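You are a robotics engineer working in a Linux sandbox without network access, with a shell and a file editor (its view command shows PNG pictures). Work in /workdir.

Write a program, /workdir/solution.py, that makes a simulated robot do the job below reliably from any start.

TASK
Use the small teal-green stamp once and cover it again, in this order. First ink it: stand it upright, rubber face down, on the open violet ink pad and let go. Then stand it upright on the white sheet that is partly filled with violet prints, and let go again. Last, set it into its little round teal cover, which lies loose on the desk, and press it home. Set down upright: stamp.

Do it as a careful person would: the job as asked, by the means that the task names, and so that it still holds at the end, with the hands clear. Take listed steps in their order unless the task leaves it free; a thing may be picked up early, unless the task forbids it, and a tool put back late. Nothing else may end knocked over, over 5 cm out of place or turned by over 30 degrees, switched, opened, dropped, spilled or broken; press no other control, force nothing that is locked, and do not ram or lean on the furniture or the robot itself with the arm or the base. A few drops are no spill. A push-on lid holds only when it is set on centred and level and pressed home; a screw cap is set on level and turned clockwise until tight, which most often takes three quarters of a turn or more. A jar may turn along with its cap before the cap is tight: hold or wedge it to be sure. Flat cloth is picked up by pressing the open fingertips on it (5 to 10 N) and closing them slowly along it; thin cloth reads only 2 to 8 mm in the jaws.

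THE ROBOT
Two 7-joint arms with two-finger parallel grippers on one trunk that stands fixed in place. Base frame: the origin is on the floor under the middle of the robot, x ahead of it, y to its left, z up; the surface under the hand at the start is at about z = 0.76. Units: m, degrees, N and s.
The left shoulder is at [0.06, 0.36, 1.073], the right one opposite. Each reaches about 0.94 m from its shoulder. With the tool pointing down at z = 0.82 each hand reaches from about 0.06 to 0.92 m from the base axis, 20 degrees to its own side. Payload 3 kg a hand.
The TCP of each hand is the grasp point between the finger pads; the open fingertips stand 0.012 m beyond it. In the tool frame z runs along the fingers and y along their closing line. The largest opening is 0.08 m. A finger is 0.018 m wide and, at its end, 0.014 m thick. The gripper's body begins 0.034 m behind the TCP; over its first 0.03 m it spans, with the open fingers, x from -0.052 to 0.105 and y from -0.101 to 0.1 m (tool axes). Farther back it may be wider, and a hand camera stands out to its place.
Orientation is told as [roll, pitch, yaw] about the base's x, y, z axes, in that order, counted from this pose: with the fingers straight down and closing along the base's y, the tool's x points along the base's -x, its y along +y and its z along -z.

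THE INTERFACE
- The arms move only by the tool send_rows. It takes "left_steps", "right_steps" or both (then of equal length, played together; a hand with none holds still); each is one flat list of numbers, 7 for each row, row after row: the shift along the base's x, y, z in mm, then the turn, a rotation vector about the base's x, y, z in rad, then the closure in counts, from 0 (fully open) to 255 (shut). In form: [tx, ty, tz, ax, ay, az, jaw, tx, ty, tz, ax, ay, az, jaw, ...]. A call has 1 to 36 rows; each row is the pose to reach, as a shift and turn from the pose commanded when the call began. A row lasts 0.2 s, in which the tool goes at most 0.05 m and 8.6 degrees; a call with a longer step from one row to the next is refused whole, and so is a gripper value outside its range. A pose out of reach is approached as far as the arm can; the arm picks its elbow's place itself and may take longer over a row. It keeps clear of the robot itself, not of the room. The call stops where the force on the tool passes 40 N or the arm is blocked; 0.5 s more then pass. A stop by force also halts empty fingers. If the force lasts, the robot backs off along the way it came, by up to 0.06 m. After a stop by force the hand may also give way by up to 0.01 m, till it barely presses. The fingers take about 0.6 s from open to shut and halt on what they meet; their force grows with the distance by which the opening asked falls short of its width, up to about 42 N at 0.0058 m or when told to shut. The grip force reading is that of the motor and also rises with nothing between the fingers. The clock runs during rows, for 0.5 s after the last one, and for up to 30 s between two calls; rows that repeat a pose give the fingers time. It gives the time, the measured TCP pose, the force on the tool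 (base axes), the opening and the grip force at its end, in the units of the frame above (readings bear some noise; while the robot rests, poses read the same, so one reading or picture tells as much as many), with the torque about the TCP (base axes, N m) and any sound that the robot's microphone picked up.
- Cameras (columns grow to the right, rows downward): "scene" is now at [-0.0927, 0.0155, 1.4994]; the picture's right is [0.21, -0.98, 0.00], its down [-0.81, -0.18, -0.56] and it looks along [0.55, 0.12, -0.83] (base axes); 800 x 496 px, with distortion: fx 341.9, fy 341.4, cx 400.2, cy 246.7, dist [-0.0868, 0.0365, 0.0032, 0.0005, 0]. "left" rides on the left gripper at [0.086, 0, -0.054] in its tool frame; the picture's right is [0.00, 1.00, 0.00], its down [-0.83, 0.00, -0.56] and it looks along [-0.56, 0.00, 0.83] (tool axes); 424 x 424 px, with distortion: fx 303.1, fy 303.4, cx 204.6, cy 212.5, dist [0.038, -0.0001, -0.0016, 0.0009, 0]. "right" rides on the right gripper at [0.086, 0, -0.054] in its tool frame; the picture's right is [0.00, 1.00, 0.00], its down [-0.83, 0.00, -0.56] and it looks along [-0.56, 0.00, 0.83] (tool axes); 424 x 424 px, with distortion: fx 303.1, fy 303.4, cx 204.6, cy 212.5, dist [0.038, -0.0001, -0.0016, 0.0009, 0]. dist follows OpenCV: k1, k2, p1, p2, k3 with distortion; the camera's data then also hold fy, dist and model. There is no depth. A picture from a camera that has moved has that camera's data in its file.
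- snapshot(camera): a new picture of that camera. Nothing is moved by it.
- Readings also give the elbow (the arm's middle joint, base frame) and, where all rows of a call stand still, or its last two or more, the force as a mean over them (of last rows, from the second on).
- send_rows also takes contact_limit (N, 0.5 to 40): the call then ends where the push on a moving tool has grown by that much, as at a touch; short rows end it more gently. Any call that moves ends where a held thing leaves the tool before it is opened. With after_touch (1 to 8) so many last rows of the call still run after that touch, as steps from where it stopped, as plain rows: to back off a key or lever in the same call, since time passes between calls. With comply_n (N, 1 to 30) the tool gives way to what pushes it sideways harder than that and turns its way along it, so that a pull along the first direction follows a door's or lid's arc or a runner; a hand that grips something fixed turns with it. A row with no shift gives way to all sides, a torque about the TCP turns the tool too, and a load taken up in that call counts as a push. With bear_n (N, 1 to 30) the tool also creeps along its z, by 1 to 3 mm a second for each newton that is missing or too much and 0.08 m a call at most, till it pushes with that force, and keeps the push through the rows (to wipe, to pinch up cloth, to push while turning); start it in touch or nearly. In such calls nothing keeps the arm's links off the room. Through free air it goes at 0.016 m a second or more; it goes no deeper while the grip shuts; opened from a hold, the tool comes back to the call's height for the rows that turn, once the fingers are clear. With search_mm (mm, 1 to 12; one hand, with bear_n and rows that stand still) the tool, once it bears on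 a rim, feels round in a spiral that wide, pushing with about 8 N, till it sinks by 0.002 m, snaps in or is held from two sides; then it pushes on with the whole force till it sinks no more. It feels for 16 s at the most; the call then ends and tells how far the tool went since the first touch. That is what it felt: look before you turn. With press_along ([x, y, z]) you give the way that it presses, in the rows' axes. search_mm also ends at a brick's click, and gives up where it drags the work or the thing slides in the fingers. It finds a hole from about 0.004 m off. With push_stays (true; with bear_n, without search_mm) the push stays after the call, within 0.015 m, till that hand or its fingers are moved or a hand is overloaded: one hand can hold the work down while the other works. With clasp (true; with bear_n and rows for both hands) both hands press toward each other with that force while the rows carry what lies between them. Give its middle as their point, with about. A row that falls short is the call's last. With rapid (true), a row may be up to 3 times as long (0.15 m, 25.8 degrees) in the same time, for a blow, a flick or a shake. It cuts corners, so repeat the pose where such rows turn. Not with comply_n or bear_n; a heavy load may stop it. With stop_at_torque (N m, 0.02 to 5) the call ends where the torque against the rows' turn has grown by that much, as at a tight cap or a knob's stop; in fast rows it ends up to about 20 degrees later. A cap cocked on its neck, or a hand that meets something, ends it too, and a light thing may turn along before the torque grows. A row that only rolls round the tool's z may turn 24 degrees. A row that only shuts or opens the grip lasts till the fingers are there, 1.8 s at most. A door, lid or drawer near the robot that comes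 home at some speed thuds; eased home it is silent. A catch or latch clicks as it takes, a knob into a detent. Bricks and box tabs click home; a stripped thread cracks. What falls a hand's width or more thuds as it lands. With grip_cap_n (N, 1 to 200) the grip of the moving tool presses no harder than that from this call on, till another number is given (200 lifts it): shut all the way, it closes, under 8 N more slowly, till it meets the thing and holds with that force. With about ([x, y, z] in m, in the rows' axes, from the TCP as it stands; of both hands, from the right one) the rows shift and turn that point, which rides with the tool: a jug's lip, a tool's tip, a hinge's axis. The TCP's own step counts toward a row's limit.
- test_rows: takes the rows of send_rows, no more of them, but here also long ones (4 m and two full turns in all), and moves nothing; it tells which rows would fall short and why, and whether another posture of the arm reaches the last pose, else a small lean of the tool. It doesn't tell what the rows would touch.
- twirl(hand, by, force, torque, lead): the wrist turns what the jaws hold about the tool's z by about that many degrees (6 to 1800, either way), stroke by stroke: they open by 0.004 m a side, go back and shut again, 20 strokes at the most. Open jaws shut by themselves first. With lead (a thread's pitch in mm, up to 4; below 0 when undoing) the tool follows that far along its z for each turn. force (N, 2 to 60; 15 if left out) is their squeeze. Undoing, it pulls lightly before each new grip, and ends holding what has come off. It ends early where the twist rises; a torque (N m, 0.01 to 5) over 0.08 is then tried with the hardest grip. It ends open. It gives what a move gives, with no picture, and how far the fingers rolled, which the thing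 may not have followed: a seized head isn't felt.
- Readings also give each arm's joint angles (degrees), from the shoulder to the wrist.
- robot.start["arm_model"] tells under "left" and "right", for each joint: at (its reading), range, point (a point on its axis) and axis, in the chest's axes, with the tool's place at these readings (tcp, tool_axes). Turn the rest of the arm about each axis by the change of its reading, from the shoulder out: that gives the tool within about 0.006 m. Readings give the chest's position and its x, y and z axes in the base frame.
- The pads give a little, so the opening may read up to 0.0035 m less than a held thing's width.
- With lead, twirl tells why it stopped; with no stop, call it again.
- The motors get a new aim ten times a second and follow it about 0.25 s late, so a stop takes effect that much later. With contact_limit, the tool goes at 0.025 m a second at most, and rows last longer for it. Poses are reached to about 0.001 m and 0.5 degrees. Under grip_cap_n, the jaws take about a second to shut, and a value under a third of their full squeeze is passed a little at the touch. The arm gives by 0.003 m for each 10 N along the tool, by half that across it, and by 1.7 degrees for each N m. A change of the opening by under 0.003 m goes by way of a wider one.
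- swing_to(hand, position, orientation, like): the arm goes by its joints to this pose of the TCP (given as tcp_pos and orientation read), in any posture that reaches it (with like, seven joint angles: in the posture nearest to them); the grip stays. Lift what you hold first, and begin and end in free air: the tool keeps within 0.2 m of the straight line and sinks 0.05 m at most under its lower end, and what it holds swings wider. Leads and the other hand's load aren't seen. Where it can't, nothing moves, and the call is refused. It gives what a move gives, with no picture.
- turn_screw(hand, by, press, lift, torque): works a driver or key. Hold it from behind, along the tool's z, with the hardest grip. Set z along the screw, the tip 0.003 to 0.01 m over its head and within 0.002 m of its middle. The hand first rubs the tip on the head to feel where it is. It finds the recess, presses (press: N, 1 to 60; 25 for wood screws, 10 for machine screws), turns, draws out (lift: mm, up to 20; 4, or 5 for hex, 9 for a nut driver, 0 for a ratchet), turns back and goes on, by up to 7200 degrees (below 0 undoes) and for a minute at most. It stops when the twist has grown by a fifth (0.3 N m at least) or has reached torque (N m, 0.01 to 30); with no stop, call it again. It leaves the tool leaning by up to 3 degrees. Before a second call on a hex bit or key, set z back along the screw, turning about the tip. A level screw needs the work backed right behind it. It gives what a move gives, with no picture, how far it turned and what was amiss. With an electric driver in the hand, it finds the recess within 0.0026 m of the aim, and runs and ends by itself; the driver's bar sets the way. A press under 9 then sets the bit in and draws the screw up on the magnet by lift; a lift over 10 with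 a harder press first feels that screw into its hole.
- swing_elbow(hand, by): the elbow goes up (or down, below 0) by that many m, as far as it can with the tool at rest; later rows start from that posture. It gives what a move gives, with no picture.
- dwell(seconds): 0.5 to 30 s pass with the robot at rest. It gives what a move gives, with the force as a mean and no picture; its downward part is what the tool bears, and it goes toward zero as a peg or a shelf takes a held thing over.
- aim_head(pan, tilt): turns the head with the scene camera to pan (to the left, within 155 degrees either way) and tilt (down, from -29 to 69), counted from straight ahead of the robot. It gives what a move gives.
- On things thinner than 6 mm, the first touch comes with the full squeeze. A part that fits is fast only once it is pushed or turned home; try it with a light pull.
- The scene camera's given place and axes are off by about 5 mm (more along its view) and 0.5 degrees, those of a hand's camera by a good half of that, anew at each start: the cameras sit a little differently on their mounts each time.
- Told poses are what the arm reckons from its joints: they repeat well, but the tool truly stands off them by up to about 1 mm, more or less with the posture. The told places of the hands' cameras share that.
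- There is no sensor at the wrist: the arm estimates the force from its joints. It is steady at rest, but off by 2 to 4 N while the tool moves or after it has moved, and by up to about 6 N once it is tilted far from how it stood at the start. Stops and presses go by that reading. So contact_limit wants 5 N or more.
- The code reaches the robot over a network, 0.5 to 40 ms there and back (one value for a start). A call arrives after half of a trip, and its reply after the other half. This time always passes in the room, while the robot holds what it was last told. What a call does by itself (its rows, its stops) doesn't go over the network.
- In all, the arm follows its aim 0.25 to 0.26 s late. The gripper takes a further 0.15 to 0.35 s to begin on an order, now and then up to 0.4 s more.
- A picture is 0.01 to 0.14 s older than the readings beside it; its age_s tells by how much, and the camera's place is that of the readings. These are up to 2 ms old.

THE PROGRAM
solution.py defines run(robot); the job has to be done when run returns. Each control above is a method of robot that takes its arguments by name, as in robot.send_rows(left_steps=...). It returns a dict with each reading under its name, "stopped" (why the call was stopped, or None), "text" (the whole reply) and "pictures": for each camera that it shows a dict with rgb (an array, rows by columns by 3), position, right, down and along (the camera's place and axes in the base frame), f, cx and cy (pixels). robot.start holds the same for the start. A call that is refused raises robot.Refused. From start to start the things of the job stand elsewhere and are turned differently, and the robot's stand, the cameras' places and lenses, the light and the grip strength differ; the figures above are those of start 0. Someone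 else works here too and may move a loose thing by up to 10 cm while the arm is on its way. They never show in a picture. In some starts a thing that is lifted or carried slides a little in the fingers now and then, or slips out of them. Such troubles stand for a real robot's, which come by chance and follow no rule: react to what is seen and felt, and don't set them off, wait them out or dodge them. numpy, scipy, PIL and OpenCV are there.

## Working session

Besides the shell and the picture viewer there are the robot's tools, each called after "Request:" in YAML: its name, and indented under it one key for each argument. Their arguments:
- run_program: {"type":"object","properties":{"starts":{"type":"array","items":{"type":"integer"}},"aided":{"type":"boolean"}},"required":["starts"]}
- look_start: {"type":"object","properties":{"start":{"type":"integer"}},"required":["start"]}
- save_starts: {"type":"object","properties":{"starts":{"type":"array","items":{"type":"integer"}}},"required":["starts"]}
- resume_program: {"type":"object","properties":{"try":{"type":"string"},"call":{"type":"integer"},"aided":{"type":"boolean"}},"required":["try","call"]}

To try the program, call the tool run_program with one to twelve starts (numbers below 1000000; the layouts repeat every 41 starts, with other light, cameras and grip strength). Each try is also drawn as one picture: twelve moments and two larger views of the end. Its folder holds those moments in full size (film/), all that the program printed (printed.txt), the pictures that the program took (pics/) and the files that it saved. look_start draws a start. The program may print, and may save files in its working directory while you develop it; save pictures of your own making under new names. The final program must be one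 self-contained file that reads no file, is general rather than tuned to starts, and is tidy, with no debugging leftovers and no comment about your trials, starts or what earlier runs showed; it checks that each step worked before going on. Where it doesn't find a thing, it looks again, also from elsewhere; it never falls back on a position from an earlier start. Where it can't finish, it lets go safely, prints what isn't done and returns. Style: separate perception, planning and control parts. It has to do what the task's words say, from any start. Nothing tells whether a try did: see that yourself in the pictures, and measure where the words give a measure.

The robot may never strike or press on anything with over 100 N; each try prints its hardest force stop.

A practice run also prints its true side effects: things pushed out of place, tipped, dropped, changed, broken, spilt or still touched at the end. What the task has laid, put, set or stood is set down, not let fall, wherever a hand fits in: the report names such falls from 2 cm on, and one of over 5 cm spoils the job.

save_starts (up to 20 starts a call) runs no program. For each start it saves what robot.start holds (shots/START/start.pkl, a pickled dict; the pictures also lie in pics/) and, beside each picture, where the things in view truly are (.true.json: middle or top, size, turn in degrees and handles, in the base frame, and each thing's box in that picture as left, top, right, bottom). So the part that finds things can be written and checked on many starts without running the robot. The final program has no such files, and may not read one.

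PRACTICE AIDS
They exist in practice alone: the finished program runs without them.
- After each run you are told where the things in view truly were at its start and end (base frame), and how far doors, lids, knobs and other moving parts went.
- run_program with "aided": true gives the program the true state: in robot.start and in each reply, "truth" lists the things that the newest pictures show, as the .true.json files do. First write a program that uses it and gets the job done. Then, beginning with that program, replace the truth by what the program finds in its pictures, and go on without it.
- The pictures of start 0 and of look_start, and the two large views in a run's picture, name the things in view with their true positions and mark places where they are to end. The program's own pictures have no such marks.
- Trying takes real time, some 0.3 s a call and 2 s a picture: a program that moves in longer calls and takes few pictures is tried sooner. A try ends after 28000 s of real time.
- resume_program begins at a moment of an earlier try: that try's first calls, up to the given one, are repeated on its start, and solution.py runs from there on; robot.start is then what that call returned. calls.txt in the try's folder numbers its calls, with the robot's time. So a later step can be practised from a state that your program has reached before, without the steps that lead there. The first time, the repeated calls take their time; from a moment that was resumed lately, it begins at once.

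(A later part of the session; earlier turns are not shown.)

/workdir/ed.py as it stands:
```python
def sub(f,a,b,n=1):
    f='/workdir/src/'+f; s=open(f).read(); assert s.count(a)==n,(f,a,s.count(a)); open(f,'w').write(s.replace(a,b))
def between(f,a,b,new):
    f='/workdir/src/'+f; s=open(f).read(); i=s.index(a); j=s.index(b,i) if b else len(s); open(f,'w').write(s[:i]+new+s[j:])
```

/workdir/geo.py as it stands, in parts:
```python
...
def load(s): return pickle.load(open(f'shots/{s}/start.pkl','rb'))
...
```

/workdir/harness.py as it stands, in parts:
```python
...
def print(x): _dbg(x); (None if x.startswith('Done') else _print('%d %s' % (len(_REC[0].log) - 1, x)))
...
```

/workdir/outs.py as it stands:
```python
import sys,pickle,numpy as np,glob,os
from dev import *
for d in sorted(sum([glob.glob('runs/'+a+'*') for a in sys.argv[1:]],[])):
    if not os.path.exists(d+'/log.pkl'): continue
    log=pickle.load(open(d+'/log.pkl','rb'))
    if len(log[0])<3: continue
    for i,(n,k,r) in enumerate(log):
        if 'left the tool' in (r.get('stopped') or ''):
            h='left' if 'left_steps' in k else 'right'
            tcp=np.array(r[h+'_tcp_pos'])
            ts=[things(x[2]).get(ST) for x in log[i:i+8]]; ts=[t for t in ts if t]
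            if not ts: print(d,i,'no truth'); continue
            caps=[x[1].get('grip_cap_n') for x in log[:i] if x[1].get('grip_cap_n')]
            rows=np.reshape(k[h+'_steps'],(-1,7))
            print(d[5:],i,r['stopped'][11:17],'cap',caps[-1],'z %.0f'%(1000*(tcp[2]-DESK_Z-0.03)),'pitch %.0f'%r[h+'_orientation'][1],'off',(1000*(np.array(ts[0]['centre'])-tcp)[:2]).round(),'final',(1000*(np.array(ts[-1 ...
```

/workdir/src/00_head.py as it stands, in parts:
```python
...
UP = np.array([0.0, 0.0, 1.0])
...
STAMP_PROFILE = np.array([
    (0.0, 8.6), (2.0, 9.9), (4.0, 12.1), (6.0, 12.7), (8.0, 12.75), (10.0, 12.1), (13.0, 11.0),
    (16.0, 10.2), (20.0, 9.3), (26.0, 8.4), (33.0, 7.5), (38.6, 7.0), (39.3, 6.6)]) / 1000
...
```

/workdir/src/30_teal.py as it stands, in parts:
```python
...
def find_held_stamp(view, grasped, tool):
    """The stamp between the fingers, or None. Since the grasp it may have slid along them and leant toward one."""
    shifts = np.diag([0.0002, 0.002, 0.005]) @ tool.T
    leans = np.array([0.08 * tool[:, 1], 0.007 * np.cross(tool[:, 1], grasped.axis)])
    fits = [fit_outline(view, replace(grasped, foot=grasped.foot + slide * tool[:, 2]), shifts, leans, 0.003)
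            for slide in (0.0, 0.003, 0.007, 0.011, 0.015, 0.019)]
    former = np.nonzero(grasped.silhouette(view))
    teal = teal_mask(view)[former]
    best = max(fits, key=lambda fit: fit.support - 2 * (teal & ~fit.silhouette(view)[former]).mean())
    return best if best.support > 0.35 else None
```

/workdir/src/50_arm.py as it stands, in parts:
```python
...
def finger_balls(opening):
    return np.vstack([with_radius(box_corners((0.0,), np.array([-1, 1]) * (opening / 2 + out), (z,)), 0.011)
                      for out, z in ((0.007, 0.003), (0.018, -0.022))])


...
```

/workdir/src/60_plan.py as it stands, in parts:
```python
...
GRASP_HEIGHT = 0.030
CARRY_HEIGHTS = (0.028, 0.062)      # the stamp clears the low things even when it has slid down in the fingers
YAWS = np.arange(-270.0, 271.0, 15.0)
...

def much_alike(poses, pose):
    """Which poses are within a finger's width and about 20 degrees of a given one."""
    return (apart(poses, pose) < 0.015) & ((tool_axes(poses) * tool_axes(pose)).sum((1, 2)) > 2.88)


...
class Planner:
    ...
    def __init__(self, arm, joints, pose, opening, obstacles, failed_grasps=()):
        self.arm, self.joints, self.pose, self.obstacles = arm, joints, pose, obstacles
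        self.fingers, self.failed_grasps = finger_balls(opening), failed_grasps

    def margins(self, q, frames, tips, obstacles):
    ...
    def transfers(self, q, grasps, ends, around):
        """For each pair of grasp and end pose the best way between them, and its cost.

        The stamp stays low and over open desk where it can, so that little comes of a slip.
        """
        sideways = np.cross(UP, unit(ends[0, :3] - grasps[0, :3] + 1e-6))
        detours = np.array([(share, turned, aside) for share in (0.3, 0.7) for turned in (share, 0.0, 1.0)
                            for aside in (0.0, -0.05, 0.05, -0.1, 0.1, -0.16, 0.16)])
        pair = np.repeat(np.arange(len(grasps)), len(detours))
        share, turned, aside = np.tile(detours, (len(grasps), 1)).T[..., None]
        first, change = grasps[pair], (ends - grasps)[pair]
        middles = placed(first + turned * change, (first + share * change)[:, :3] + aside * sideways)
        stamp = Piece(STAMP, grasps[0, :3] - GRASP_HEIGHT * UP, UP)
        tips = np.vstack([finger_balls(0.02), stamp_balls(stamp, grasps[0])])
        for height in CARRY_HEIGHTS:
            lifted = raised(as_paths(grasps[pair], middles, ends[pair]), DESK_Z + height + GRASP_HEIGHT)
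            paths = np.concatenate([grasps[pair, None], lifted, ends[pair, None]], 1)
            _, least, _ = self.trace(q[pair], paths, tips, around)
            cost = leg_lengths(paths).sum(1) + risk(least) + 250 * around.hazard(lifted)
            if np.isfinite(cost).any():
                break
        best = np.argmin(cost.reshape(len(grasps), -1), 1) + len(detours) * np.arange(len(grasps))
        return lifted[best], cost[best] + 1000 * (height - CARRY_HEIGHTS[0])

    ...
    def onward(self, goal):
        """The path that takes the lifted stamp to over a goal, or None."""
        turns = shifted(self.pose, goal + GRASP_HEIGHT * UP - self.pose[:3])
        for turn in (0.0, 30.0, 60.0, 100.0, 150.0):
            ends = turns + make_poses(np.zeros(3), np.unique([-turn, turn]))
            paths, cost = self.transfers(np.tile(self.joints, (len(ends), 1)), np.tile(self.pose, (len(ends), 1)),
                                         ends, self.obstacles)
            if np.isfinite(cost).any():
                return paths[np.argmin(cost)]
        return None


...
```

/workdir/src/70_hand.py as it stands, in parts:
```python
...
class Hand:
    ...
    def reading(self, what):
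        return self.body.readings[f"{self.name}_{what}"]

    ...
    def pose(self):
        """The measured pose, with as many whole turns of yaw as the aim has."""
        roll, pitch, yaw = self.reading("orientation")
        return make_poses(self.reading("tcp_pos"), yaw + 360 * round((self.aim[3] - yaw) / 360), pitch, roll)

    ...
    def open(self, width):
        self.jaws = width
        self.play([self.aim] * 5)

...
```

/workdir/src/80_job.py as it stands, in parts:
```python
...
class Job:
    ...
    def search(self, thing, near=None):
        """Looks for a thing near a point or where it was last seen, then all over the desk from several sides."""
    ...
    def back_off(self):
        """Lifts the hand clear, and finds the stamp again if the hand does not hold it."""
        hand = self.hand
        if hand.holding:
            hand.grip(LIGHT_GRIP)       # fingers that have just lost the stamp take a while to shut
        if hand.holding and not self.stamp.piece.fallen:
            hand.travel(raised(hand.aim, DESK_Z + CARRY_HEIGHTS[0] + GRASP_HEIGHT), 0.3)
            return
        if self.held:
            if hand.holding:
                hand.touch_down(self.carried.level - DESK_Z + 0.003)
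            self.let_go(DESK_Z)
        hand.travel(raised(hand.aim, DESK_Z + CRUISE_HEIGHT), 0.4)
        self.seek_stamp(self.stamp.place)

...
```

```bash
cd /workdir && python3 - <<'EOF'
import glob,re,numpy as np
R=[]
for f in sorted(glob.glob('runs/02[6-9]*/debug.txt')+glob.glob('runs/03*/debug.txt')+glob.glob('runs/04*/debug.txt')):
    for l in open(f):
        m=re.search(r'(\d+) look_holding foot \[(.*?)\].* sup ([\d.]+) open ([\d.]+) z ([-\d.]+) tilt [\d.]+ err \[(.*?)\] true tilt (\d+)',l)
        if m:
            e=np.array(m[6].split(),float); R.append((float(m[3]),float(m[4]),round(float(np.hypot(*e[:2])),1),int(m[7]),f[5:-10].replace('start',''),int(m[1])))
print(len(R)); print('low support',sorted(R)[:22]); print('narrow',sorted([r for r in R if r[1]<16.2],key=lambda r:r[4:]))
print('big err',[r for r in R if r[2]>3.5 and r[1]>=16.2])
EOF
```

```text
997
low support [(0.35, 18.6, 7.9, 0, '026_16', 73), (0.36, 14.9, 11.7, 11, '041_131', 68), (0.36, 18.6, 1.4, 0, '026_16', 50), (0.38, 14.3, 11.8, 10, '041_131', 71), (0.39, 18.2, 1.7, 1, '035_83', 66), (0.4, 18.6, 7.8, 0, '026_16', 69), (0.42, 14.3, 12.0, 10, '041_131', 73), (0.44, 19.2, 1.3, 1, '040_115', 80), (0.48, 19.2, 1.7, 1, '040_113', 70), (0.48, 19.3, 2.4, 1, '041_128', 77), (0.5, 19.2, 0.5, 1, '036_84', 49), (0.5, 20.1, 1.4, 1, '034_67', 80), (0.51, 18.6, 1.7, 0, '026_16', 65), (0.51, 18.6, 2.0, 0, '026_16', 75), (0.51, 19.2, 2.6, 1, '041_124', 48), (0.52, 19.1, 0.9, 1, '040_114', 49), (0.53, 18.7, 0.8, 1, '035_78', 97), (0.53, 18.9, 2.9, 1, '041_124', 51), (0.55, 18.4, 1.0, 0, '029_24', 121), (0.55, 19.4, 1.4, 0, '029_3', 49), (0.56, 18.7, 1.0, 1, '027_15', 66), (0.56, 19.0, 3.1, 1, '035_73', 60)]
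narrow [(0.74, 13.3, 1.3, 0, '026_13', 64), (0.76, 13.3, 1.0, 0, '026_13', 66), (0.78, 14.8, 2.4, 8, '027_22', 30), (0.95, 14.8, 3.0, 4, '027_22', 32), (0.84, 14.8, 3.4, 3, '027_22', 34), (0.69, 14.8, 2.7, 2, '027_22', 36), (0.9, 14.8, 2.9, 1, '027_22', 38), (0.77, 14.8, 2.3, 1, '027_22', 40), (0.78, 14.8, 2.8, 1, '027_22', 43), (0.8, 14.8, 2.0, 1, '027_22', 46), (0.66, 14.8, 2.3, 1, '027_22', 48), (0.96, 14.6, 3.5, 5, '027_24', 30), (1.0, 14.6, 3.6, 1, '027_24', 32), (0.89, 13.3, 4.1, 7, '028_39', 30), (0.9, 13.3, 4.5, 2, '028_39', 32), (0.98, 14.5, 0.7, 0, '032_10', 31), (1.0, 13.8, 1.3, 0, '032_10', 34), (0.92, 14.5, 0.3, 1, '034_10', 52), (0.95, 14.0, 0.5, 1, '034_10', 55), (0.91, 14.3, 1.8, 1, '036_68', 49), (0.97, 14.0, 1.2, 1, '036_68', 52), (1.0, 14.8, 2.7, 7, '041_127', 30), (0.91, 14.3, 2.8, 2, '041_127', 33), (0.36, 14.9, 11.7, 11, '041_131', 68), (0.38, 14.3, 11.8, 10, '041_131', 71), (0.42, 14.3, 12.0, 10, '041_131', 73)]
big err [(0.4, 18.6, 7.8, 0, '026_16', 69), (0.35, 18.6, 7.9, 0, '026_16', 73), (1.0, 16.4, 3.9, 2, '033_70', 36), (0.92, 16.8, 4.0, 0, '040_120', 33)]
```

```bash
cd /workdir && python3 - <<'EOF'
from ed import *
sub('60_plan.py','CARRY_HEIGHTS = (0.028, 0.062)','CARRY_HEIGHTS = (0.031, 0.062)')
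sub('60_plan.py','''def much_alike(poses, pose):
''','''def hang(opening):
    """How far the foot of the tapered stamp is below the TCP, as told by its width between the fingers."""
    heights, radii = STAMP_PROFILE[STAMP_PROFILE[:, 0] >= 0.02][::-1].T
    return GRASP_HEIGHT + np.interp(opening / 2, radii, heights) - heights[-1]


def much_alike(poses, pose):
''')
sub('60_plan.py','''        self.fingers, self.failed_grasps = finger_balls(opening), failed_grasps
''','''        self.fingers, self.hang, self.failed_grasps = finger_balls(opening), hang(opening), failed_grasps
''')
sub('60_plan.py','''grasps[0, :3] - GRASP_HEIGHT * UP, UP)''','''grasps[0, :3] - self.hang * UP, UP)''')
sub('60_plan.py','''DESK_Z + height + GRASP_HEIGHT)''','''DESK_Z + height + self.hang)''')
sub('60_plan.py','''goal + GRASP_HEIGHT * UP - self.pose[:3])''','''goal + self.hang * UP - self.pose[:3])''')
sub('80_job.py','''DESK_Z + CARRY_HEIGHTS[0] + GRASP_HEIGHT), 0.3)''','''DESK_Z + CARRY_HEIGHTS[0] + hang(hand.reading("opening"))), 0.3)''')
sub('30_teal.py','''    return best if best.support > 0.35 else None
''','''    may_hang_askew = (best.foot - grasped.foot) @ tool[:, 2] > 0.008
    return best if best.support > (0.6 if may_hang_askew else 0.35) else None
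''')
EOF
grep -n "def put_back" -A9 src/80_job.py; python3 - <<'EOF'
from dev import *
print([round(1000*float(hang(o/1000)),1) for o in (80,50,19,18.2,17.9,16.4,14.9,14.3,13.3,0)])
EOF
for r in 036 040 041; do python3 outs.py $r | tail -4 | cut -c1-200; done
```

```text
282:    def put_back(self):
283-        """Stands the held stamp where it came from, or else right where it is."""
284-        origin = self.stamp.piece
285-        if self.hover_over(origin.foot):
286-            self.hand.feel_to(resting_pose(self.hand.aim, self.held, origin.foot))
287-        else:
288-            self.hand.touch_down(self.carried.level - DESK_Z + 0.01)
289-        self.let_go(origin.level)
290-
291-    def confirm(self, target):
[30.0, 30.0, 30.0, 31.3, 32.3, 37.6, 43.6, 46.9, 49.2, 49.3]
036_start88 36 row 13 cap 10.0 z 27 pitch 0 off [ 79. -14.] final [ 79. -14.] z 11 tilt 101
036_start88 123 row 16 cap 10.0 z 28 pitch -0 off [ -5. -53.] final [ -5. -53.] z 20 tilt 0
036_start93 29 row 13 cap 10.0 z 28 pitch -25 off [-8. 70.] final [-8. 70.] z 20 tilt 0
040_start112 48 row 15 cap 10.0 z 28 pitch 0 off [ 1. 16.] final [ 1. 16.] z 20 tilt 0
040_start116 71 row 20 cap 10.0 z 27 pitch 44 off [ -0. -37.] final [ -0. -37.] z 20 tilt 0
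040_start123 29 row 9  cap 10.0 z 28 pitch 0 off [ 68. -14.] final [ 68. -14.] z 20 tilt 0
041_start125 72 row 20 cap 10.0 z 29 pitch -18 off [-18. -48.] final [-18. -48.] z 20 tilt 0
041_start125 92 row 3  cap 10.0 z 27 pitch -18 off [ 1. 30.] final [ 1. 30.] z 11 tilt 101
041_start134 30 row 5  cap 10.0 z 27 pitch -25 off [23. 38.] final [23. 38.] z 20 tilt 0
```

```bash
cd /workdir && cat > res2.py <<'EOF'


# ---- practice only: answer the first calls from a log, then go on with the resumed robot ----
import pickle as _pk, glob as _glob, os as _os
_FROM, _UPTO = '/workdir/runs/041_start131', 67
_run0 = run
class _Spliced:
    def __init__(s, robot):
        s._r, s.Refused, s.i = robot, robot.Refused, 0
        s.log = _pk.load(open(_FROM + '/log.pkl', 'rb')); s.start = s.log[0][2]
        rest = [f for f in sorted(_glob.glob(_FROM + '/pics/*.png')) if not _os.path.basename(f).startswith('000_')]
        for c, p in s.start['pictures'].items(): p['rgb'] = cv2.imread(f'{_FROM}/pics/000_{c}.png')[..., ::-1].copy()
        for n, k, r in s.log[1:]:
            for c, p in r['pictures'].items(): p['rgb'] = cv2.imread(rest.pop(0))[..., ::-1].copy()
    def __getattr__(s, name):
        def call(**k):
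            global CARRY_HEIGHTS
            s.i += 1
            CARRY_HEIGHTS = (0.028, 0.062) if s.i < _UPTO else (0.031, 0.062)
            if s.i > _UPTO: return getattr(s._r, name)(**k)
            assert s.log[s.i][0] == name, (s.i, name)
            return s.log[s.i][2]
        return call
def run(robot): _run0(_Spliced(robot))
EOF
cat src/*.py harness.py res2.py > solution.py && python3 -m py_compile solution.py; sed -n 64,69p runs/041_start131/calls.txt
```

```text
64 116.0 s send_rows
65 120.5 s send_rows
66 125.0 s send_rows
67 126.3 s send_rows
68 126.3 s snapshot
69 129.3 s send_rows
```

Request:
resume_program:
  try: "041_start131"
  call: 67
  aided: true

```text
start 131: the program ran to its end; ended at 303 s after 74 calls; force stops 0; side effects: none; picture: runs/042_start131/film.png
truly, at the start (base frame, m): teal smile stamp middle [0.57, 0.293, 0.78], turned -10.0 degrees; violet ink pad middle [0.513, 0.052, 0.766], turned 28.0 degrees; half stamped sheet middle [0.623, -0.141, 0.76], its own corners [[0.463, -0.055, 0.76], [0.489, -0.264, 0.76], [0.784, -0.227, 0.76], [0.758, -0.019, 0.761]], 100% lying open; cover of the teal stamp middle [0.829, 0.278, 0.763], turned 172.0 degrees; pink wink stamp middle [0.638, -0.015, 0.782], turned -50.0 degrees; cream heart stamp middle [0.671, -0.009, 0.782], turned -100.0 degrees; cover of the pink stamp middle [0.638, -0.015, 0.763], turned -50.0 degrees; cover of the cream stamp middle [0.671, -0.009, 0.763], turned -100.0 degrees; lid of the violet ink pad middle [0.7, 0.25, 0.766], turned -90.0 degrees
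truly, at the end (base frame, m): teal smile stamp middle [0.829, 0.277, 0.782], turned 60.0 degrees; violet ink pad middle [0.513, 0.056, 0.766], turned 30.0 degrees; half stamped sheet middle [0.63, -0.145, 0.76], its own corners [[0.469, -0.059, 0.76], [0.495, -0.267, 0.76], [0.79, -0.23, 0.76], [0.764, -0.022, 0.761]], 100% lying open; cover of the teal stamp middle [0.829, 0.277, 0.763], turned 172.0 degrees; lid of the red ink pad middle [0.54, -0.68, 0.77], turned -86.0 degrees; red ink pad middle [0.54, -0.678, 0.766], turned -86.0 degrees; lid of the violet ink pad middle [0.7, 0.25, 0.766], turned -90.0 degrees
75 Trying to cover the stamp: the stamp was not seen in the fingers.
98 Trying to cover the stamp: the stamp was not seen in the fingers.
141 calls, pictures 38, cpu 23
```

```bash
cd /workdir && cut -c1-175 runs/042_start131/debug.txt | sed -n '26,70p'; python3 - <<'EOF'
import pickle,numpy as np
log=pickle.load(open('/workdir/runs/042_start131/log.pkl','rb'))
for i in list(range(68,77))+list(range(86,100)):
    n,k,r=log[i]; t=r.get('truth') or []
    T={x['name']:x for x in (t['things'] if isinstance(t,dict) else t)}
    print(i,n[:4],len(k.get('left_steps',[]))//7,r.get('left_tcp_pos'),r.get('left_opening'),T.get('violet ink pad',{}).get('centre'),T.get('teal smile stamp',{}).get('centre'),T.get('teal smile stamp',{}).get('tilt'))
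EOF
```

```text
   59 find stamp True [ 546.6 -144.4  760. ] tilt 0 sup 0.87 err [-0.4 -0.4 -0.4] true tilt 0
   62 find stamp True [ 546.1 -144.5  760. ] tilt 0 sup 0.94 err [-0.9 -0.5 -0.4] true tilt 0
   [73 send_rows] stopped in row 13 (left hand): the force on the tool changed by as much as was asked; the 
Trying to cover the stamp: the stamp was not seen in the fingers.
   78 find lost False
   80 find lost True [ 541.8 -148.4  760. ] tilt 0 level 0 err [-1.2 -0.4 -0.4] true tilt 0
   80 plan_carry left pitch -18>-18 yaw 15>75 z 0.821 cost 37
   82 find stamp True [ 541.4 -148.5  760. ] tilt 0 sup 0.85 err [-1.6 -0.5 -0.4] true tilt 0
   85 find stamp True [ 542.3 -148.5  760. ] tilt 0 sup 0.91 err [-0.7 -0.5 -0.4] true tilt 0
   [96 send_rows] stopped in row 14 (left hand): the force on the tool changed by as much as was asked; the 
Trying to cover the stamp: the stamp was not seen in the fingers.
  101 find lost False
  103 find lost True [ 535.  -153.9  774.2] tilt 101 level 0 err [-0.9  0.5 -0.5] true tilt 101
  103 plan_carry left pitch 41>-36 yaw 58>43 z 0.796 cost 164
  105 find stamp True [ 535.  -153.9  774.2] tilt 101 sup 0.00 err [-0.9  0.5 -0.5] true tilt 101
  108 find stamp True [ 535.  -153.9  774.2] tilt 101 sup 0.00 err [-0.9  0.5 -0.5] true tilt 101
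  116 find stamp True [ 542.  -138.3  760. ] tilt 0 sup 0.99 err [-1.  -0.3 -0.4] true tilt 0
  116 plan_carry left pitch 0>0 yaw 45>105 z 0.821 cost 47
  118 find stamp True [ 542.2 -137.9  760. ] tilt 0 sup 0.94 err [-0.8  0.1 -0.4] true tilt 0
  121 find stamp True [ 542. -138.  760.] tilt 0 sup 0.89 err [-1.  -0.  -0.4] true tilt 0
  127 look_holding foot [ 0.3 -0.1 32.7] axis [-0.8  0. ] sup 1.00 open 17.7 z 28.1 tilt 1.0 err [ 0.1 -1.2 -0.3] true tilt 1
  127 find cover True [828.6 277.3 762. ] sup 1.00 err [-0.4 -0.7 -0.1] true tilt 0
  130 look_holding foot [-0.6 -0.  32.9] axis [ 0. -0.] sup 0.77 open 17.4 z 11.2 tilt 0.2 err [-0.9 -0.7 -0.1] true tilt 1
  130 find cover True [828.3 277.2 762. ] sup 1.00 err [-0.7 -0.8 -0.1] true tilt 0
  133 look_holding foot [-0.6  0.  32.9] axis [ 0.1 -0.1] sup 0.83 open 17.4 z 11.1 tilt 0.2 err [-0.6 -0.7 -0.2] true tilt 1
  133 find cover True [828.6 277.2 762. ] sup 1.00 err [-0.4 -0.8 -0.1] true tilt 0
   [134 send_rows] heard: snap | stopped in row 14 (left hand): the force on the tool changed by as much as was asked; the 
  134 touch_down True z 34.8 F [0.9, 1.5, 3.6]
  136 dab True z 34.9 F [-0.4, 1.4, 13.0]
  139 find stamp True [828.7 276.5 760. ] tilt 0 sup 0.93 err [-0.3 -0.5 -1.4] true tilt 0
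Done: cover the stamp.
calls, pictures 38, cpu 23
68 snap 0 None None [0.514, 0.053, 0.766] [0.828, 0.276, 0.793] 11
69 send 4 [0.8289, 0.2832, 0.8181] 0.0149 [0.514, 0.053, 0.766] [0.828, 0.276, 0.793] 11
70 send 20 [0.6292, 0.1101, 0.8345] 0.0149 [0.514, 0.053, 0.766] [0.626, 0.105, 0.809] 9
71 send 20 [0.5502, -0.14, 0.8343] 0.0149 [0.514, 0.053, 0.766] [0.546, -0.145, 0.809] 9
72 send 4 [0.55, -0.1401, 0.8345] 0.0149 [0.514, 0.053, 0.766] [0.546, -0.145, 0.809] 9
73 send 18 [0.5478, -0.1441, 0.8055] 0.0152 [0.514, 0.053, 0.766] [0.544, -0.148, 0.78] 3
74 send 5 [0.5479, -0.143, 0.8054] 0.0502 [0.514, 0.053, 0.766] [0.543, -0.148, 0.78] 0
75 send 8 [0.5481, -0.1434, 0.8606] 0.0502 [0.514, 0.053, 0.766] [0.543, -0.148, 0.78] 0
76 send 3 [0.5481, -0.1434, 0.8606] 0.0502 [0.514, 0.053, 0.766] [0.543, -0.148, 0.78] 0
86 send 5 [0.5426, -0.1482, 0.7904] 0.0502 [0.514, 0.053, 0.766] [0.543, -0.148, 0.78] 0
87 send 10 [0.5427, -0.1484, 0.7897] 0.0192 [0.514, 0.053, 0.766] [0.543, -0.148, 0.78] 0
88 send 20 [0.5915, 0.0761, 0.8205] 0.0143 [0.513, 0.056, 0.766] [0.584, 0.066, 0.794] 33
89 send 20 [0.8289, 0.2837, 0.821] 0.0139 [0.513, 0.056, 0.766] [0.828, 0.27, 0.795] 33
90 send 4 [0.829, 0.2831, 0.8205] 0.0139 [0.513, 0.056, 0.766] [0.828, 0.27, 0.794] 33
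91 snap 0 None None [0.513, 0.056, 0.766] [0.828, 0.27, 0.794] 33
92 send 4 [0.829, 0.2831, 0.8205] 0.0139 [0.513, 0.056, 0.766] [0.828, 0.27, 0.794] 33
93 send 20 [0.6278, 0.1084, 0.8402] 0.0139 [0.513, 0.056, 0.766] [0.622, 0.097, 0.813] 33
94 send 20 [0.5464, -0.1442, 0.8396] 0.0139 [0.513, 0.056, 0.766] [0.539, -0.155, 0.813] 33
95 send 4 [0.5464, -0.144, 0.8397] 0.0139 [0.513, 0.056, 0.766] [0.539, -0.154, 0.813] 33
96 send 20 [0.5447, -0.1472, 0.8077] 0.0139 [0.513, 0.056, 0.766] [0.537, -0.158, 0.782] 35
97 send 5 [0.5441, -0.1473, 0.8078] 0.0499 [0.513, 0.056, 0.766] [0.546, -0.138, 0.771] 101
98 send 8 [0.5442, -0.1469, 0.8625] 0.0499 [0.513, 0.056, 0.766] [0.546, -0.138, 0.771] 101
99 send 3 [0.5442, -0.1469, 0.8625] 0.0499 [0.513, 0.056, 0.766] [0.546, -0.138, 0.771] 101
```

```bash
cd /workdir && ls && cat build.sh && wc -l src/*.py && cat src/80_job.py
```

```text
__pycache__
base.py
build.sh
creep.py
creep2.py
crop.py
dev.py
e1.py
e2.py
e3.py
e4.py
e5.py
ed.py
final_v1.py
gaps.py
geo.py
harness.py
held.pkl
held2_0.pkl
held2_1.pkl
held3.pkl
kin.py
mk3.py
mk4.py
mk_held.py
mk_held2.py
mont.py
moves.py
o1.txt
o2.txt
o49_0.pkl
o49_1.pkl
onpad_0.pkl
onpad_1.pkl
outs.py
pics
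plan_after.txt
plan_before.txt
replay.py
res.py
res2.py
runs
s107.pkl
sheet.py
shots
show.py
slides.py
slides2.py
solution.py
src
src_bak1
src_bak2
src_bak3
src_bak4
src_bak5
start0
summ.py
t1.py
t10.py
t11.py
t12.py
t13.py
t14.py
t15.py
t16.py
t17.py
t18.py
t19.py
t2.py
t20.py
t21.py
t22.py
t23.py
t24.py
t25.py
t26.py
t27.py
t28.py
t29.py
t3.py
t30.py
t31.py
t32.py
t33.py
t34.py
t35.py
t36.py
t37.py
t38.py
t39.py
t4.py
t40.py
t41.py
t42.py
t43.py
t44.py
t45.py
t46.py
t47.py
t48.py
t49.py
t5.py
t50.py
t51.py
t52.py
t53.py
t54.py
t55.py
t56.py
t6.py
t7.py
t8.py
t9.py
tab.py
track.py
v
#!/bin/bash
cd /workdir
if [ "$1" = final ]; then cat src/*.py > solution.py
elif [ -n "$1" ]; then cat src/*.py $1 harness.py > solution.py
else cat src/*.py harness.py > solution.py; fi
python3 -m py_compile solution.py && wc -l solution.py
   74 src/00_head.py
  152 src/10_view.py
  111 src/20_desk.py
   44 src/25_calib.py
  257 src/30_teal.py
   81 src/35_fallen.py
   92 src/40_flat.py
   88 src/45_things.py
  138 src/50_arm.py
  394 src/60_plan.py
  157 src/70_hand.py
  371 src/80_job.py
 1959 total
# ----------------------------------------------------------------------------
# The job
# ----------------------------------------------------------------------------
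PATIENCE = 12               # the weight of trouble at which a step is given up
CARRY_PACE = 0.4
LINE_UP_GAP = 0.005
DAB_DEPTH = 0.006           # the arm gives by this much, and so presses with about 10 N
HOME_DEPTHS = (0.007, 0.013)
RIM_SHIFTS = np.array([(0, 0), (2, 0), (-2, 0), (0, 2), (0, -2)]) / 1000
CALIBRATION_LOOKS = ((0.26, 10.0, -45.0), (0.15, 34.0, -45.0), (0.15, 34.0, 45.0), (0.26, 22.0, 45.0))
CLOSE_LOOKS = ((0.22, 22.0, 0.0), (0.26, 32.0, 60.0), (0.26, 32.0, -60.0))


class Job:
    def __init__(self, robot):
        self.body = Body(robot)
        self.hand, self.other = Hand(self.body, "left"), Hand(self.body, "right")
        self.stamp, self.pad, self.sheet, self.cover = Stamp(), Pad(), Sheet(), Cover()
        self.map = None             # the obstacles, without the teal stamp
        self.clearings = None       # places where there is room to lay it down
        self.grasped = None         # the stamp in the tool's frame, as it was gripped
        self.held = None            # the same as it sits now
        self.failed_grasps = []     # those begun since the last one that worked
        self.cover_misses = 0
        self.troubles = 0           # what has gone wrong in the present step, in weights of trouble

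    @property
    def desk(self):
        return self.map.desk

    @property
    def capped(self):
        return "snap" in self.body.sounds

    @property
    def carried(self):
        return in_base(self.held, self.hand.pose)

    def planner(self, hand=None):
        """A planner for an empty hand, which keeps clear of the stamp too."""
        obstacles = self.map
        if self.stamp.piece:
            top = self.stamp.piece.surface[..., 2].max()
            obstacles = obstacles.changed(self.stamp.piece.middle, 0.014, top - DESK_Z)
        return (hand or self.hand).planner(obstacles, self.failed_grasps)

    # Looking around ---------------------------------------------------------
    def first_sight_of_desk(self):
        pictures = self.body.robot.start["pictures"]
        views = [View.of(pictures["scene"])] + [h.dress(View.of(pictures[h.name])) for h in (self.hand, self.other)]
        for pan in (0.0, 35.0, -35.0, None):
            desk = find_desk(views)
            if desk:
                return desk
            if pan is not None:
                self.body.act("aim_head", pan=pan, tilt=50.0)
                views.append(self.body.picture("scene"))
        raise Trouble("the desk is not in sight")

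    def looks(self, stations):
        """Views from those stations (point, distance, lean, turn) that the empty hand can get to."""
        for station in stations:
            if self.hand.twisted and self.desk.room(self.hand.pose[:3]) > 0.25:
                self.hand.raise_elbow()
            path = self.planner().route_to_view(*station)
            if path is not None:
                self.hand.travel(path)
                yield self.hand.look()

    def row_of_stations(self, ahead, distance, lean=10.0, turn=0.0):
        desk = self.desk
        return [(desk.place(desk.near + ahead, desk.wall - aside), distance, lean, turn)
                for aside in np.arange(0.18, 0.63, 0.11)]

    def search(self, thing, near=None):
        """Looks for a thing near a point or where it was last seen, then all over the desk from several sides."""
        near = thing.place if near is None else near
        stations = [] if near is None else [(near, *look) for look in CLOSE_LOOKS]
        stations += self.row_of_stations(0.14, 0.3, 25.0, -50.0) + self.row_of_stations(0.38, 0.3, 25.0, 50.0)[::-1]
        stations += self.row_of_stations(0.25, 0.42, 20.0, 30.0)
        views = []
        for view in self.looks(stations):
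            views.append(view)
            if thing.find(views[-5:], self.desk):
                return
        raise DeadEnd(f"{thing.name} is nowhere to be seen")

    def seek_stamp(self, near=None):
        """Finds the stamp, and has a better look if it turns up far from where it was sought."""
        lost = LostStamp(self.cover)
        self.search(lost, near)
        if near is None or apart(lost.place, near) > 0.035:
            self.search(lost)
        self.stamp.piece = lost.piece

    def calibrate(self, earlier=()):
        """Finds out how the camera sits on the hand, from views of the prints."""
        views = [*earlier, *self.looks((self.sheet.prints, *look) for look in CALIBRATION_LOOKS)]
        self.hand.correction = calibrate(views, self.sheet.prints)

    def work_with(self, hand, idle):
        """Parks the idle arm and brings the working one in front of the body."""
        idle.travel(self.planner(idle).route_to_rest(0.14))
        self.hand, self.other = hand, idle
        hand.travel(self.planner().route_to_rest(-0.14))
        hand.raise_elbow()

    def survey(self):
        self.map = self.map or Obstacles(self.first_sight_of_desk())
        self.work_with(self.hand, self.other)
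        views = list(self.looks(self.row_of_stations(0.25, 0.42)))
        if not views:
            raise Trouble("the arm has no way to look over the desk")
        self.map = Obstacles(find_desk(views) or self.desk)
        if not self.sheet.find(views, self.desk):
            self.search(self.sheet)
        self.calibrate(views[-2:])
        if self.hand.correction is not None:
            views = [view.corrected(self.hand.correction) for view in views]
        self.map = Obstacles(self.desk, self.map.patch, tall_things(views, self.desk, self.map.patch))
        self.clearings = find_clearings(views, self.desk, self.map.patch)
        for view in views:
            for piece, _ in find_pieces(view, self.desk):
                self.map = self.map.changed(piece.middle, 0.024, 0.0)
        for thing in (self.pad, self.cover):
            if not thing.find(views, self.desk):
                self.search(thing)
        if not self.stamp.find(views, self.desk):
            self.seek_stamp()

    # Picking up -------------------------------------------------------------
    def plan_carry(self, plan):
        """What plan makes of the working hand's planner, after a change of hands if only the other is up to it."""
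        carry = plan(self.planner())
        if carry is None and plan(self.planner(self.other)):
            self.work_with(self.other, self.hand)
            if self.hand.correction is None:
                self.calibrate()
            carry = plan(self.planner())
        if carry is None:
            self.failed_grasps.clear()
            raise DeadEnd("neither arm has a way to move the stamp")
        return carry

    def spot_stamp(self, expected):
        """Makes sure that the stamp is still under the open hand, and tells how far it is from where expected."""
        found = self.stamp.find([self.cover.hidden_in(self.hand.look())], self.desk) and self.stamp.piece
        if not found or apart(found.middle, expected.middle) > 0.012 or found.axis @ expected.axis < 0.95:
            raise Trouble("the stamp is not where it was")
        return found.middle - expected.middle

    def take(self, hold):
        hand, expected = self.hand, self.stamp.piece
        self.failed_grasps.append(hold.grasp)
        hand.jaws = hold.opening
        hand.travel(hold.approach)
        grasp = shifted(hold.grasp, self.spot_stamp(expected))
        hand.travel(shifted(grasp, 0.04 * UP), 0.5)
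        if hand.feel_to(grasp):
            hand.feel_to(shifted(hold.grasp, self.spot_stamp(expected)))
        elif not expected.fallen or hand.aim[2] > grasp[2] + 0.008:
            raise Trouble("the hand met something on its way down to the stamp")
        if not 0.012 < hand.grip(LIGHT_GRIP) < hold.opening - 0.003:
            hand.open(hold.opening)
            raise Trouble("the fingers missed the stamp")
        self.failed_grasps.clear()
        self.grasped = self.held = in_tool(self.stamp.piece, hand.pose)

    def pick_up(self, target):
        """Takes the standing stamp and brings it to over the target."""
        carry = self.plan_carry(lambda planner: planner.carry(self.stamp.place, target.place, self.map))
        self.take(carry.hold)
        self.hand.travel([*carry.transfer[:-1], peeking_pose(carry.transfer[-1])], CARRY_PACE)

    def stand_up(self):
        """Sets the fallen stamp back on its face, or else lays it so that the next attempt can."""
        carry = self.plan_carry(lambda planner: planner.rescue(self.stamp.piece, self.clearings, self.map))
        self.take(carry.hold)
        end = resting_pose(carry.transfer[-1], self.held, carry.goal)
        self.hand.travel(carry.transfer + self.hand.aim - carry.hold.grasp, CARRY_PACE)
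        self.hand.feel_to(end)
        laid_flat = self.carried.tilt > 2 * SELF_RIGHTING
        self.let_go(carry.goal[2])
        if laid_flat or not self.stamp.find([self.hand.look()], self.desk):
            raise Trouble("the stamp does not stand yet")

    # Setting down -----------------------------------------------------------
    def look_holding(self):
        """Sees how the stamp sits in the fingers now. Gives the view with the stamp blanked."""
        view, pose = self.hand.look(), self.hand.pose
        stamp = find_held_stamp(view, in_base(self.grasped, pose), tool_axes(pose))
        if stamp is None:
            self.put_back()
            raise Trouble("the stamp was not seen in the fingers")
        self.held = in_tool(stamp, pose)
        return view.without([stamp.surface])

    def hover_over(self, place):
        path = self.hand.planner(self.map).onward(place)
        if path is not None:
            self.hand.grip(LIGHT_GRIP)
            self.hand.travel([*path[:-1], peeking_pose(path[-1])], CARRY_PACE)
        return path is not None

    def look_round(self, target):
        """Looks for the target under the lifted stamp, and then from a ring of places round about."""
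        ring = iter(target.place + 0.08 * heading(np.arange(0.0, 360.0, 60.0)))
        views = [self.look_holding()]
        while not target.find(views, self.desk):
            if not any(self.hover_over(place) for place in ring):
                return False
            views.append(self.look_holding())
        return True

    def close_in(self, target):
        """Gets the stamp over the target as it lies now."""
        for _ in range(4):
            if not self.look_round(target):
                break
            if apart(self.hand.aim, peeking_pose(placed(self.hand.aim, target.place))) < 0.02:
                return
            if not self.hover_over(target.place):
                break
        self.put_back()
        self.search(target)
        raise Trouble(f"{target.name} had to be sought with an empty hand")

    def line_up(self, target, offset, tolerance):
        """Holds the stamp upright with its foot that far from the target's place, making up for slides."""
        hand = self.hand
        for _ in range(3):
            stamp, foot = self.carried, target.place + offset
            if apart(stamp.foot, foot) < tolerance and abs(stamp.foot[2] - foot[2]) < 0.002:
                return
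            pose = upright_pose(hand.aim, self.held, foot)
            if stamp.tilt < 2 or not hand.planner(self.map).is_clear(pose):
                pose = shifted(hand.aim, foot - stamp.foot)
            if not hand.feel_to(pose):
                raise Trouble("the stamp was stopped before it was lined up")
            hand.grip(FIRM_GRIP)
            view = self.look_holding()
            if target is self.cover and target.is_exposed(view) and not target.find([view], self.desk):
                raise Trouble("the cover is no longer seen under the stamp")

    def height_over(self, target):
        return self.carried.foot[2] - target.place[2]

    def press_on(self, target):
        """Presses the rubber face on the pad or the sheet."""
        self.line_up(target, LINE_UP_GAP * UP, 0.004)
        if not self.hand.dab(DAB_DEPTH, self.height_over(target)) or self.height_over(target) > 0.005:
            raise Trouble(f"{target.name} was not felt where it should be")

    def seat_in_cover(self):
        """Lowers the stamp into the cover, a little to one side after a miss. False if it lands on the rim."""
        hand, rim = self.hand, COVER_RIM - COVER_FLOOR
        aside = RIM_SHIFTS[self.cover_misses % len(RIM_SHIFTS)] @ heading(hand.aim[3] + np.array([0.0, 90.0]))
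        self.line_up(self.cover, aside + (rim + LINE_UP_GAP) * UP, 0.001)
        if not hand.touch_down(rim + LINE_UP_GAP + 0.012) or not hand.holding:
            raise Trouble("the cover was not felt")
        if not self.capped:
            self.look_holding()
        return self.capped or self.height_over(self.cover) < 0.0023

    def press_into_cover(self):
        """Presses the stamp home, and harder if no snap is heard. A miss may turn it in the fingers: it is put back."""
        if self.seat_in_cover():
            for depth in HOME_DEPTHS:
                self.hand.dab(depth)
                if self.capped:
                    return
        self.cover_misses += 1
        self.put_back()
        raise Trouble("the cover did not snap on")

    def let_go(self, level):
        self.stamp.piece = Piece(COVERED_STAMP if self.capped else STAMP, np.append(self.carried.foot[:2], level), UP)
        self.hand.open(max(GRASP_OPENING, self.hand.reading("opening") + 0.014))
        self.held = None
        self.hand.travel(shifted(self.hand.aim, HOVER * UP), 0.4)

    def put_back(self):
        """Stands the held stamp where it came from, or else right where it is."""
        origin = self.stamp.piece
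        if self.hover_over(origin.foot):
            self.hand.feel_to(resting_pose(self.hand.aim, self.held, origin.foot))
        else:
            self.hand.touch_down(self.carried.level - DESK_Z + 0.01)
        self.let_go(origin.level)

    def confirm(self, target):
        seen = self.stamp.find([self.hand.look()], self.desk)
        if not (seen and (self.capped or target.bears(self.stamp.piece))):
            raise Trouble(f"the stamp is not seen standing on {target.name}")

    # The steps --------------------------------------------------------------
    def back_off(self):
        """Lifts the hand clear, and finds the stamp again if the hand does not hold it."""
        hand = self.hand
        if hand.holding:
            hand.grip(LIGHT_GRIP)       # fingers that have just lost the stamp take a while to shut
        if hand.holding and not self.stamp.piece.fallen:
            hand.travel(raised(hand.aim, DESK_Z + CARRY_HEIGHTS[0] + hang(hand.reading("opening"))), 0.3)
            return
        if self.held:
            if hand.holding:
                hand.touch_down(self.carried.level - DESK_Z + 0.003)
            self.let_go(DESK_Z)
        hand.travel(raised(hand.aim, DESK_Z + CRUISE_HEIGHT), 0.4)
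        self.seek_stamp(self.stamp.place)

    def set_on(self, target):
        if not self.hand.holding:
            self.pick_up(target)
        self.close_in(target)
        if target is self.cover:
            self.press_into_cover()
        else:
            self.press_on(target)
        self.let_go(DESK_Z if self.capped else target.place[2])

    def bring(self, target):
        """Stands the stamp on a target and lets go, from whatever state an earlier attempt has left."""
        if self.troubles:
            self.back_off()
        if self.stamp.piece.fallen:
            self.stand_up()
        if not self.capped:
            self.set_on(target)
        self.confirm(target)

    def persist(self, name, step):
        """Does a step, and tries again after what goes wrong."""
        self.troubles = 0
        while self.troubles < PATIENCE:
            try:
                return step()
            except Trouble as trouble:
                print(f"Trying to {name}: {trouble}.")
                self.troubles += trouble.weight
                if isinstance(trouble, Blocked):
                    self.map = Obstacles(self.desk.cramped(WALL_DOUBT), self.map.patch, self.map.heights)
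        raise Trouble("too many attempts failed")

    def empty_hand(self):
        if self.hand.holding:
            self.put_back()

    def withdraw(self):
        if self.map:
            self.hand.travel(raised(self.hand.aim, DESK_Z + CRUISE_HEIGHT), 0.4)
            self.hand.travel(self.planner().route_to_rest(-0.14))


def run(robot):
    job = Job(robot)
    steps = [("look over the desk", job.survey),
             ("ink the stamp", lambda: job.bring(job.pad)),
             ("stamp the sheet", lambda: job.bring(job.sheet)),
             ("cover the stamp", lambda: job.bring(job.cover))]
    try:
        while steps:
            job.persist(*steps[0])
            print(f"Done: {steps.pop(0)[0]}.")
    except Exception as trouble:        # whatever it was, the stamp is put down and the hand is cleared
        print(f"Gave up: {trouble}. Not done: {', '.join(name for name, _ in steps)}.")
    for ending in (job.empty_hand, job.withdraw):
        try:
            ending()
        except Trouble as trouble:
            print(f"While getting the hand clear: {trouble}.")
```

```bash
cd /workdir && cat src/70_hand.py
```

```text
# ----------------------------------------------------------------------------
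# Control: the robot's calls
# ----------------------------------------------------------------------------
ROWS_A_CALL = 20
SETTLING_ROWS = 3
LIGHT_GRIP = 10.0           # for carrying: squeezed hard, a tapered thing that slips shoots off like a pip
FIRM_GRIP = 25.0            # for pressing
TOUCH_FORCE = 6.0
CREEP = 0.025               # the pace at which a row is a millimetre long


class Body:
    """The robot with its latest readings."""

    def __init__(self, robot):
        self.robot, self.readings = robot, robot.start
        self.sounds = ""

    def act(self, control, **arguments):
        try:
            self.readings = getattr(self.robot, control)(**arguments)
        except self.robot.Refused as refusal:
            raise Trouble(f"the robot refused a move ({refusal})") from refusal
        self.sounds += "".join(line for line in self.readings["text"].splitlines() if line.startswith("heard"))
        return self.readings

    def picture(self, camera):
        return View.of(self.robot.snapshot(camera=camera)["pictures"][camera])


class Hand:
    """One arm with its gripper and camera."""

    def __init__(self, body, name):
        start = body.robot.start
        self.body, self.name = body, name
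        self.arm = Arm(start["arm_model"][name], start["chest position"], start["chest axes"])
        self.aim = np.zeros(6)
        self.aim = self.pose
        self.jaws = FULL_OPENING
        told, tool = View.of(start["pictures"][name]), tool_axes(self.pose)
        self.camera_place, self.camera_axes = (told.position - self.pose[:3]) @ tool, tool.T @ told.axes
        self.correction = None

    def reading(self, what):
        return self.body.readings[f"{self.name}_{what}"]

    @property
    def pose(self):
        """The measured pose, with as many whole turns of yaw as the aim has."""
        roll, pitch, yaw = self.reading("orientation")
        return make_poses(self.reading("tcp_pos"), yaw + 360 * round((self.aim[3] - yaw) / 360), pitch, roll)

    @property
    def holding(self):
        return self.jaws == 0 and self.reading("opening") > 0.010

    @property
    def twisted(self):
        """Whether the elbow has wandered far to one side, as it does over many moves."""
        return abs(self.reading("joint angles")[2]) > 45

    def planner(self, obstacles, failed_grasps=()):
        joints = np.radians(self.reading("joint angles"))
        return Planner(self.arm, joints, self.aim, self.reading("opening"), obstacles, failed_grasps)

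    def dress(self, view):
        """A picture of this hand's camera, placed by the measured pose and with the fingers blanked."""
        tcp, tool = self.pose[:3], tool_axes(self.pose)
        view = replace(view, position=tcp + tool @ self.camera_place, axes=tool @ self.camera_axes)
        if self.correction is not None:
            view = view.corrected(self.correction)
        slack = 0.004 if self.correction is None else 0.0
        return view.without([tcp + corners @ tool.T for corners in finger_solids(self.reading("opening"), slack)])

    def look(self):
        return self.dress(self.body.picture(self.name))

    def play(self, poses, **options):
        """Sends poses as rows. Tells why they were cut short, or None."""
        origin, counts = self.aim, float(np.clip(255 * (1 - self.jaws / FULL_OPENING), 0, 255))
        for first in range(0, len(poses), ROWS_A_CALL):
            part = np.array(poses[first:first + ROWS_A_CALL])
            turns = Rotation.from_matrix(tool_axes(part) @ tool_axes(self.aim).T).as_rotvec()
            rows = np.column_stack([1000 * (part[:, :3] - self.aim[:3]), turns, np.full(len(part), counts)])
            stopped = self.body.act("send_rows", **{f"{self.name}_steps": rows.ravel().tolist()}, **options)["stopped"]
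            self.aim = self.pose if stopped else part[-1]
            if stopped:
                if "blocked" in stopped:
                    self.retrace(np.array([origin, *poses[:first + ROWS_A_CALL]]))
                return stopped
        return None

    def retrace(self, poses):
        """Goes back by a few of the poses among which the arm was stopped."""
        reached = np.argmin(leg_lengths(as_paths(poses, self.aim)))
        self.play(poses[:reached][:-4:-1])

    def move(self, path, pace=1.0, settle=SETTLING_ROWS, **options):
        """Follows a path, halting briefly at its corners. Tells why it was cut short, or None."""
        poses, last = [], self.aim
        for goal in np.reshape(path, (-1, 6)):
            count = int(np.ceil(leg_lengths(np.array([last, goal]))[0] / pace - 1e-3))
            if count:
                poses += [*np.linspace(last, goal, count + 1)[1:], goal]
            last = goal
        return self.play(poses + [last] * settle, **options)

    def travel(self, path, pace=1.0, **options):
        """Follows a path through free air, and makes sure of having got there."""
        if path is None:
            raise Trouble(f"the {self.name} arm has no clear way")
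        stopped = self.move(path, pace, **options)
        if stopped:
            raise (Blocked if "blocked" in stopped else Trouble)(f"the {self.name} arm was {stopped}")
        miss, self.aim = np.linalg.norm((self.pose - self.aim)[:3]), self.pose
        if miss > 0.004:
            raise Trouble(f"the {self.name} arm fell short")

    def feel_to(self, pose):
        """Goes slowly to a pose close to things. Tells whether it got there without a touch."""
        stopped = self.move(pose, 0.08, contact_limit=10.0)
        self.aim = self.pose
        return not stopped

    def open(self, width):
        self.jaws = width
        self.play([self.aim] * 5)

    def grip(self, force):
        """Shuts the jaws with that force and tells the width of what they hold."""
        rows = 4 if self.holding else 10
        self.jaws = 0.0
        self.play([self.aim] * rows, grip_cap_n=force)
        return self.reading("opening")

    def touch_down(self, depth, force=TOUCH_FORCE):
        """Creeps down until it feels that force; False if there was nothing within that depth."""
        return bool(self.move(shifted(self.aim, -depth * UP), CREEP, settle=0, contact_limit=force))

    def dab(self, depth, gap=0.0):
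        """Closes a gap, pushes down in one stroke and eases off. Tells whether it met something firm.

        Paper creeps away under a lingering light touch, so none is made.
        """
        near = shifted(self.aim, -max(gap - 0.001, 0) * UP)
        if self.play([near, near, shifted(self.aim, -(gap + depth) * UP)]):
            return self.holding
        give = self.pose[2] - self.aim[2]
        self.play([shifted(self.aim, (give + 0.001) * UP)])
        return give > 0.002

    def raise_elbow(self):
        self.body.act("swing_elbow", hand=self.name, by=0.2)
        self.aim = self.pose
```

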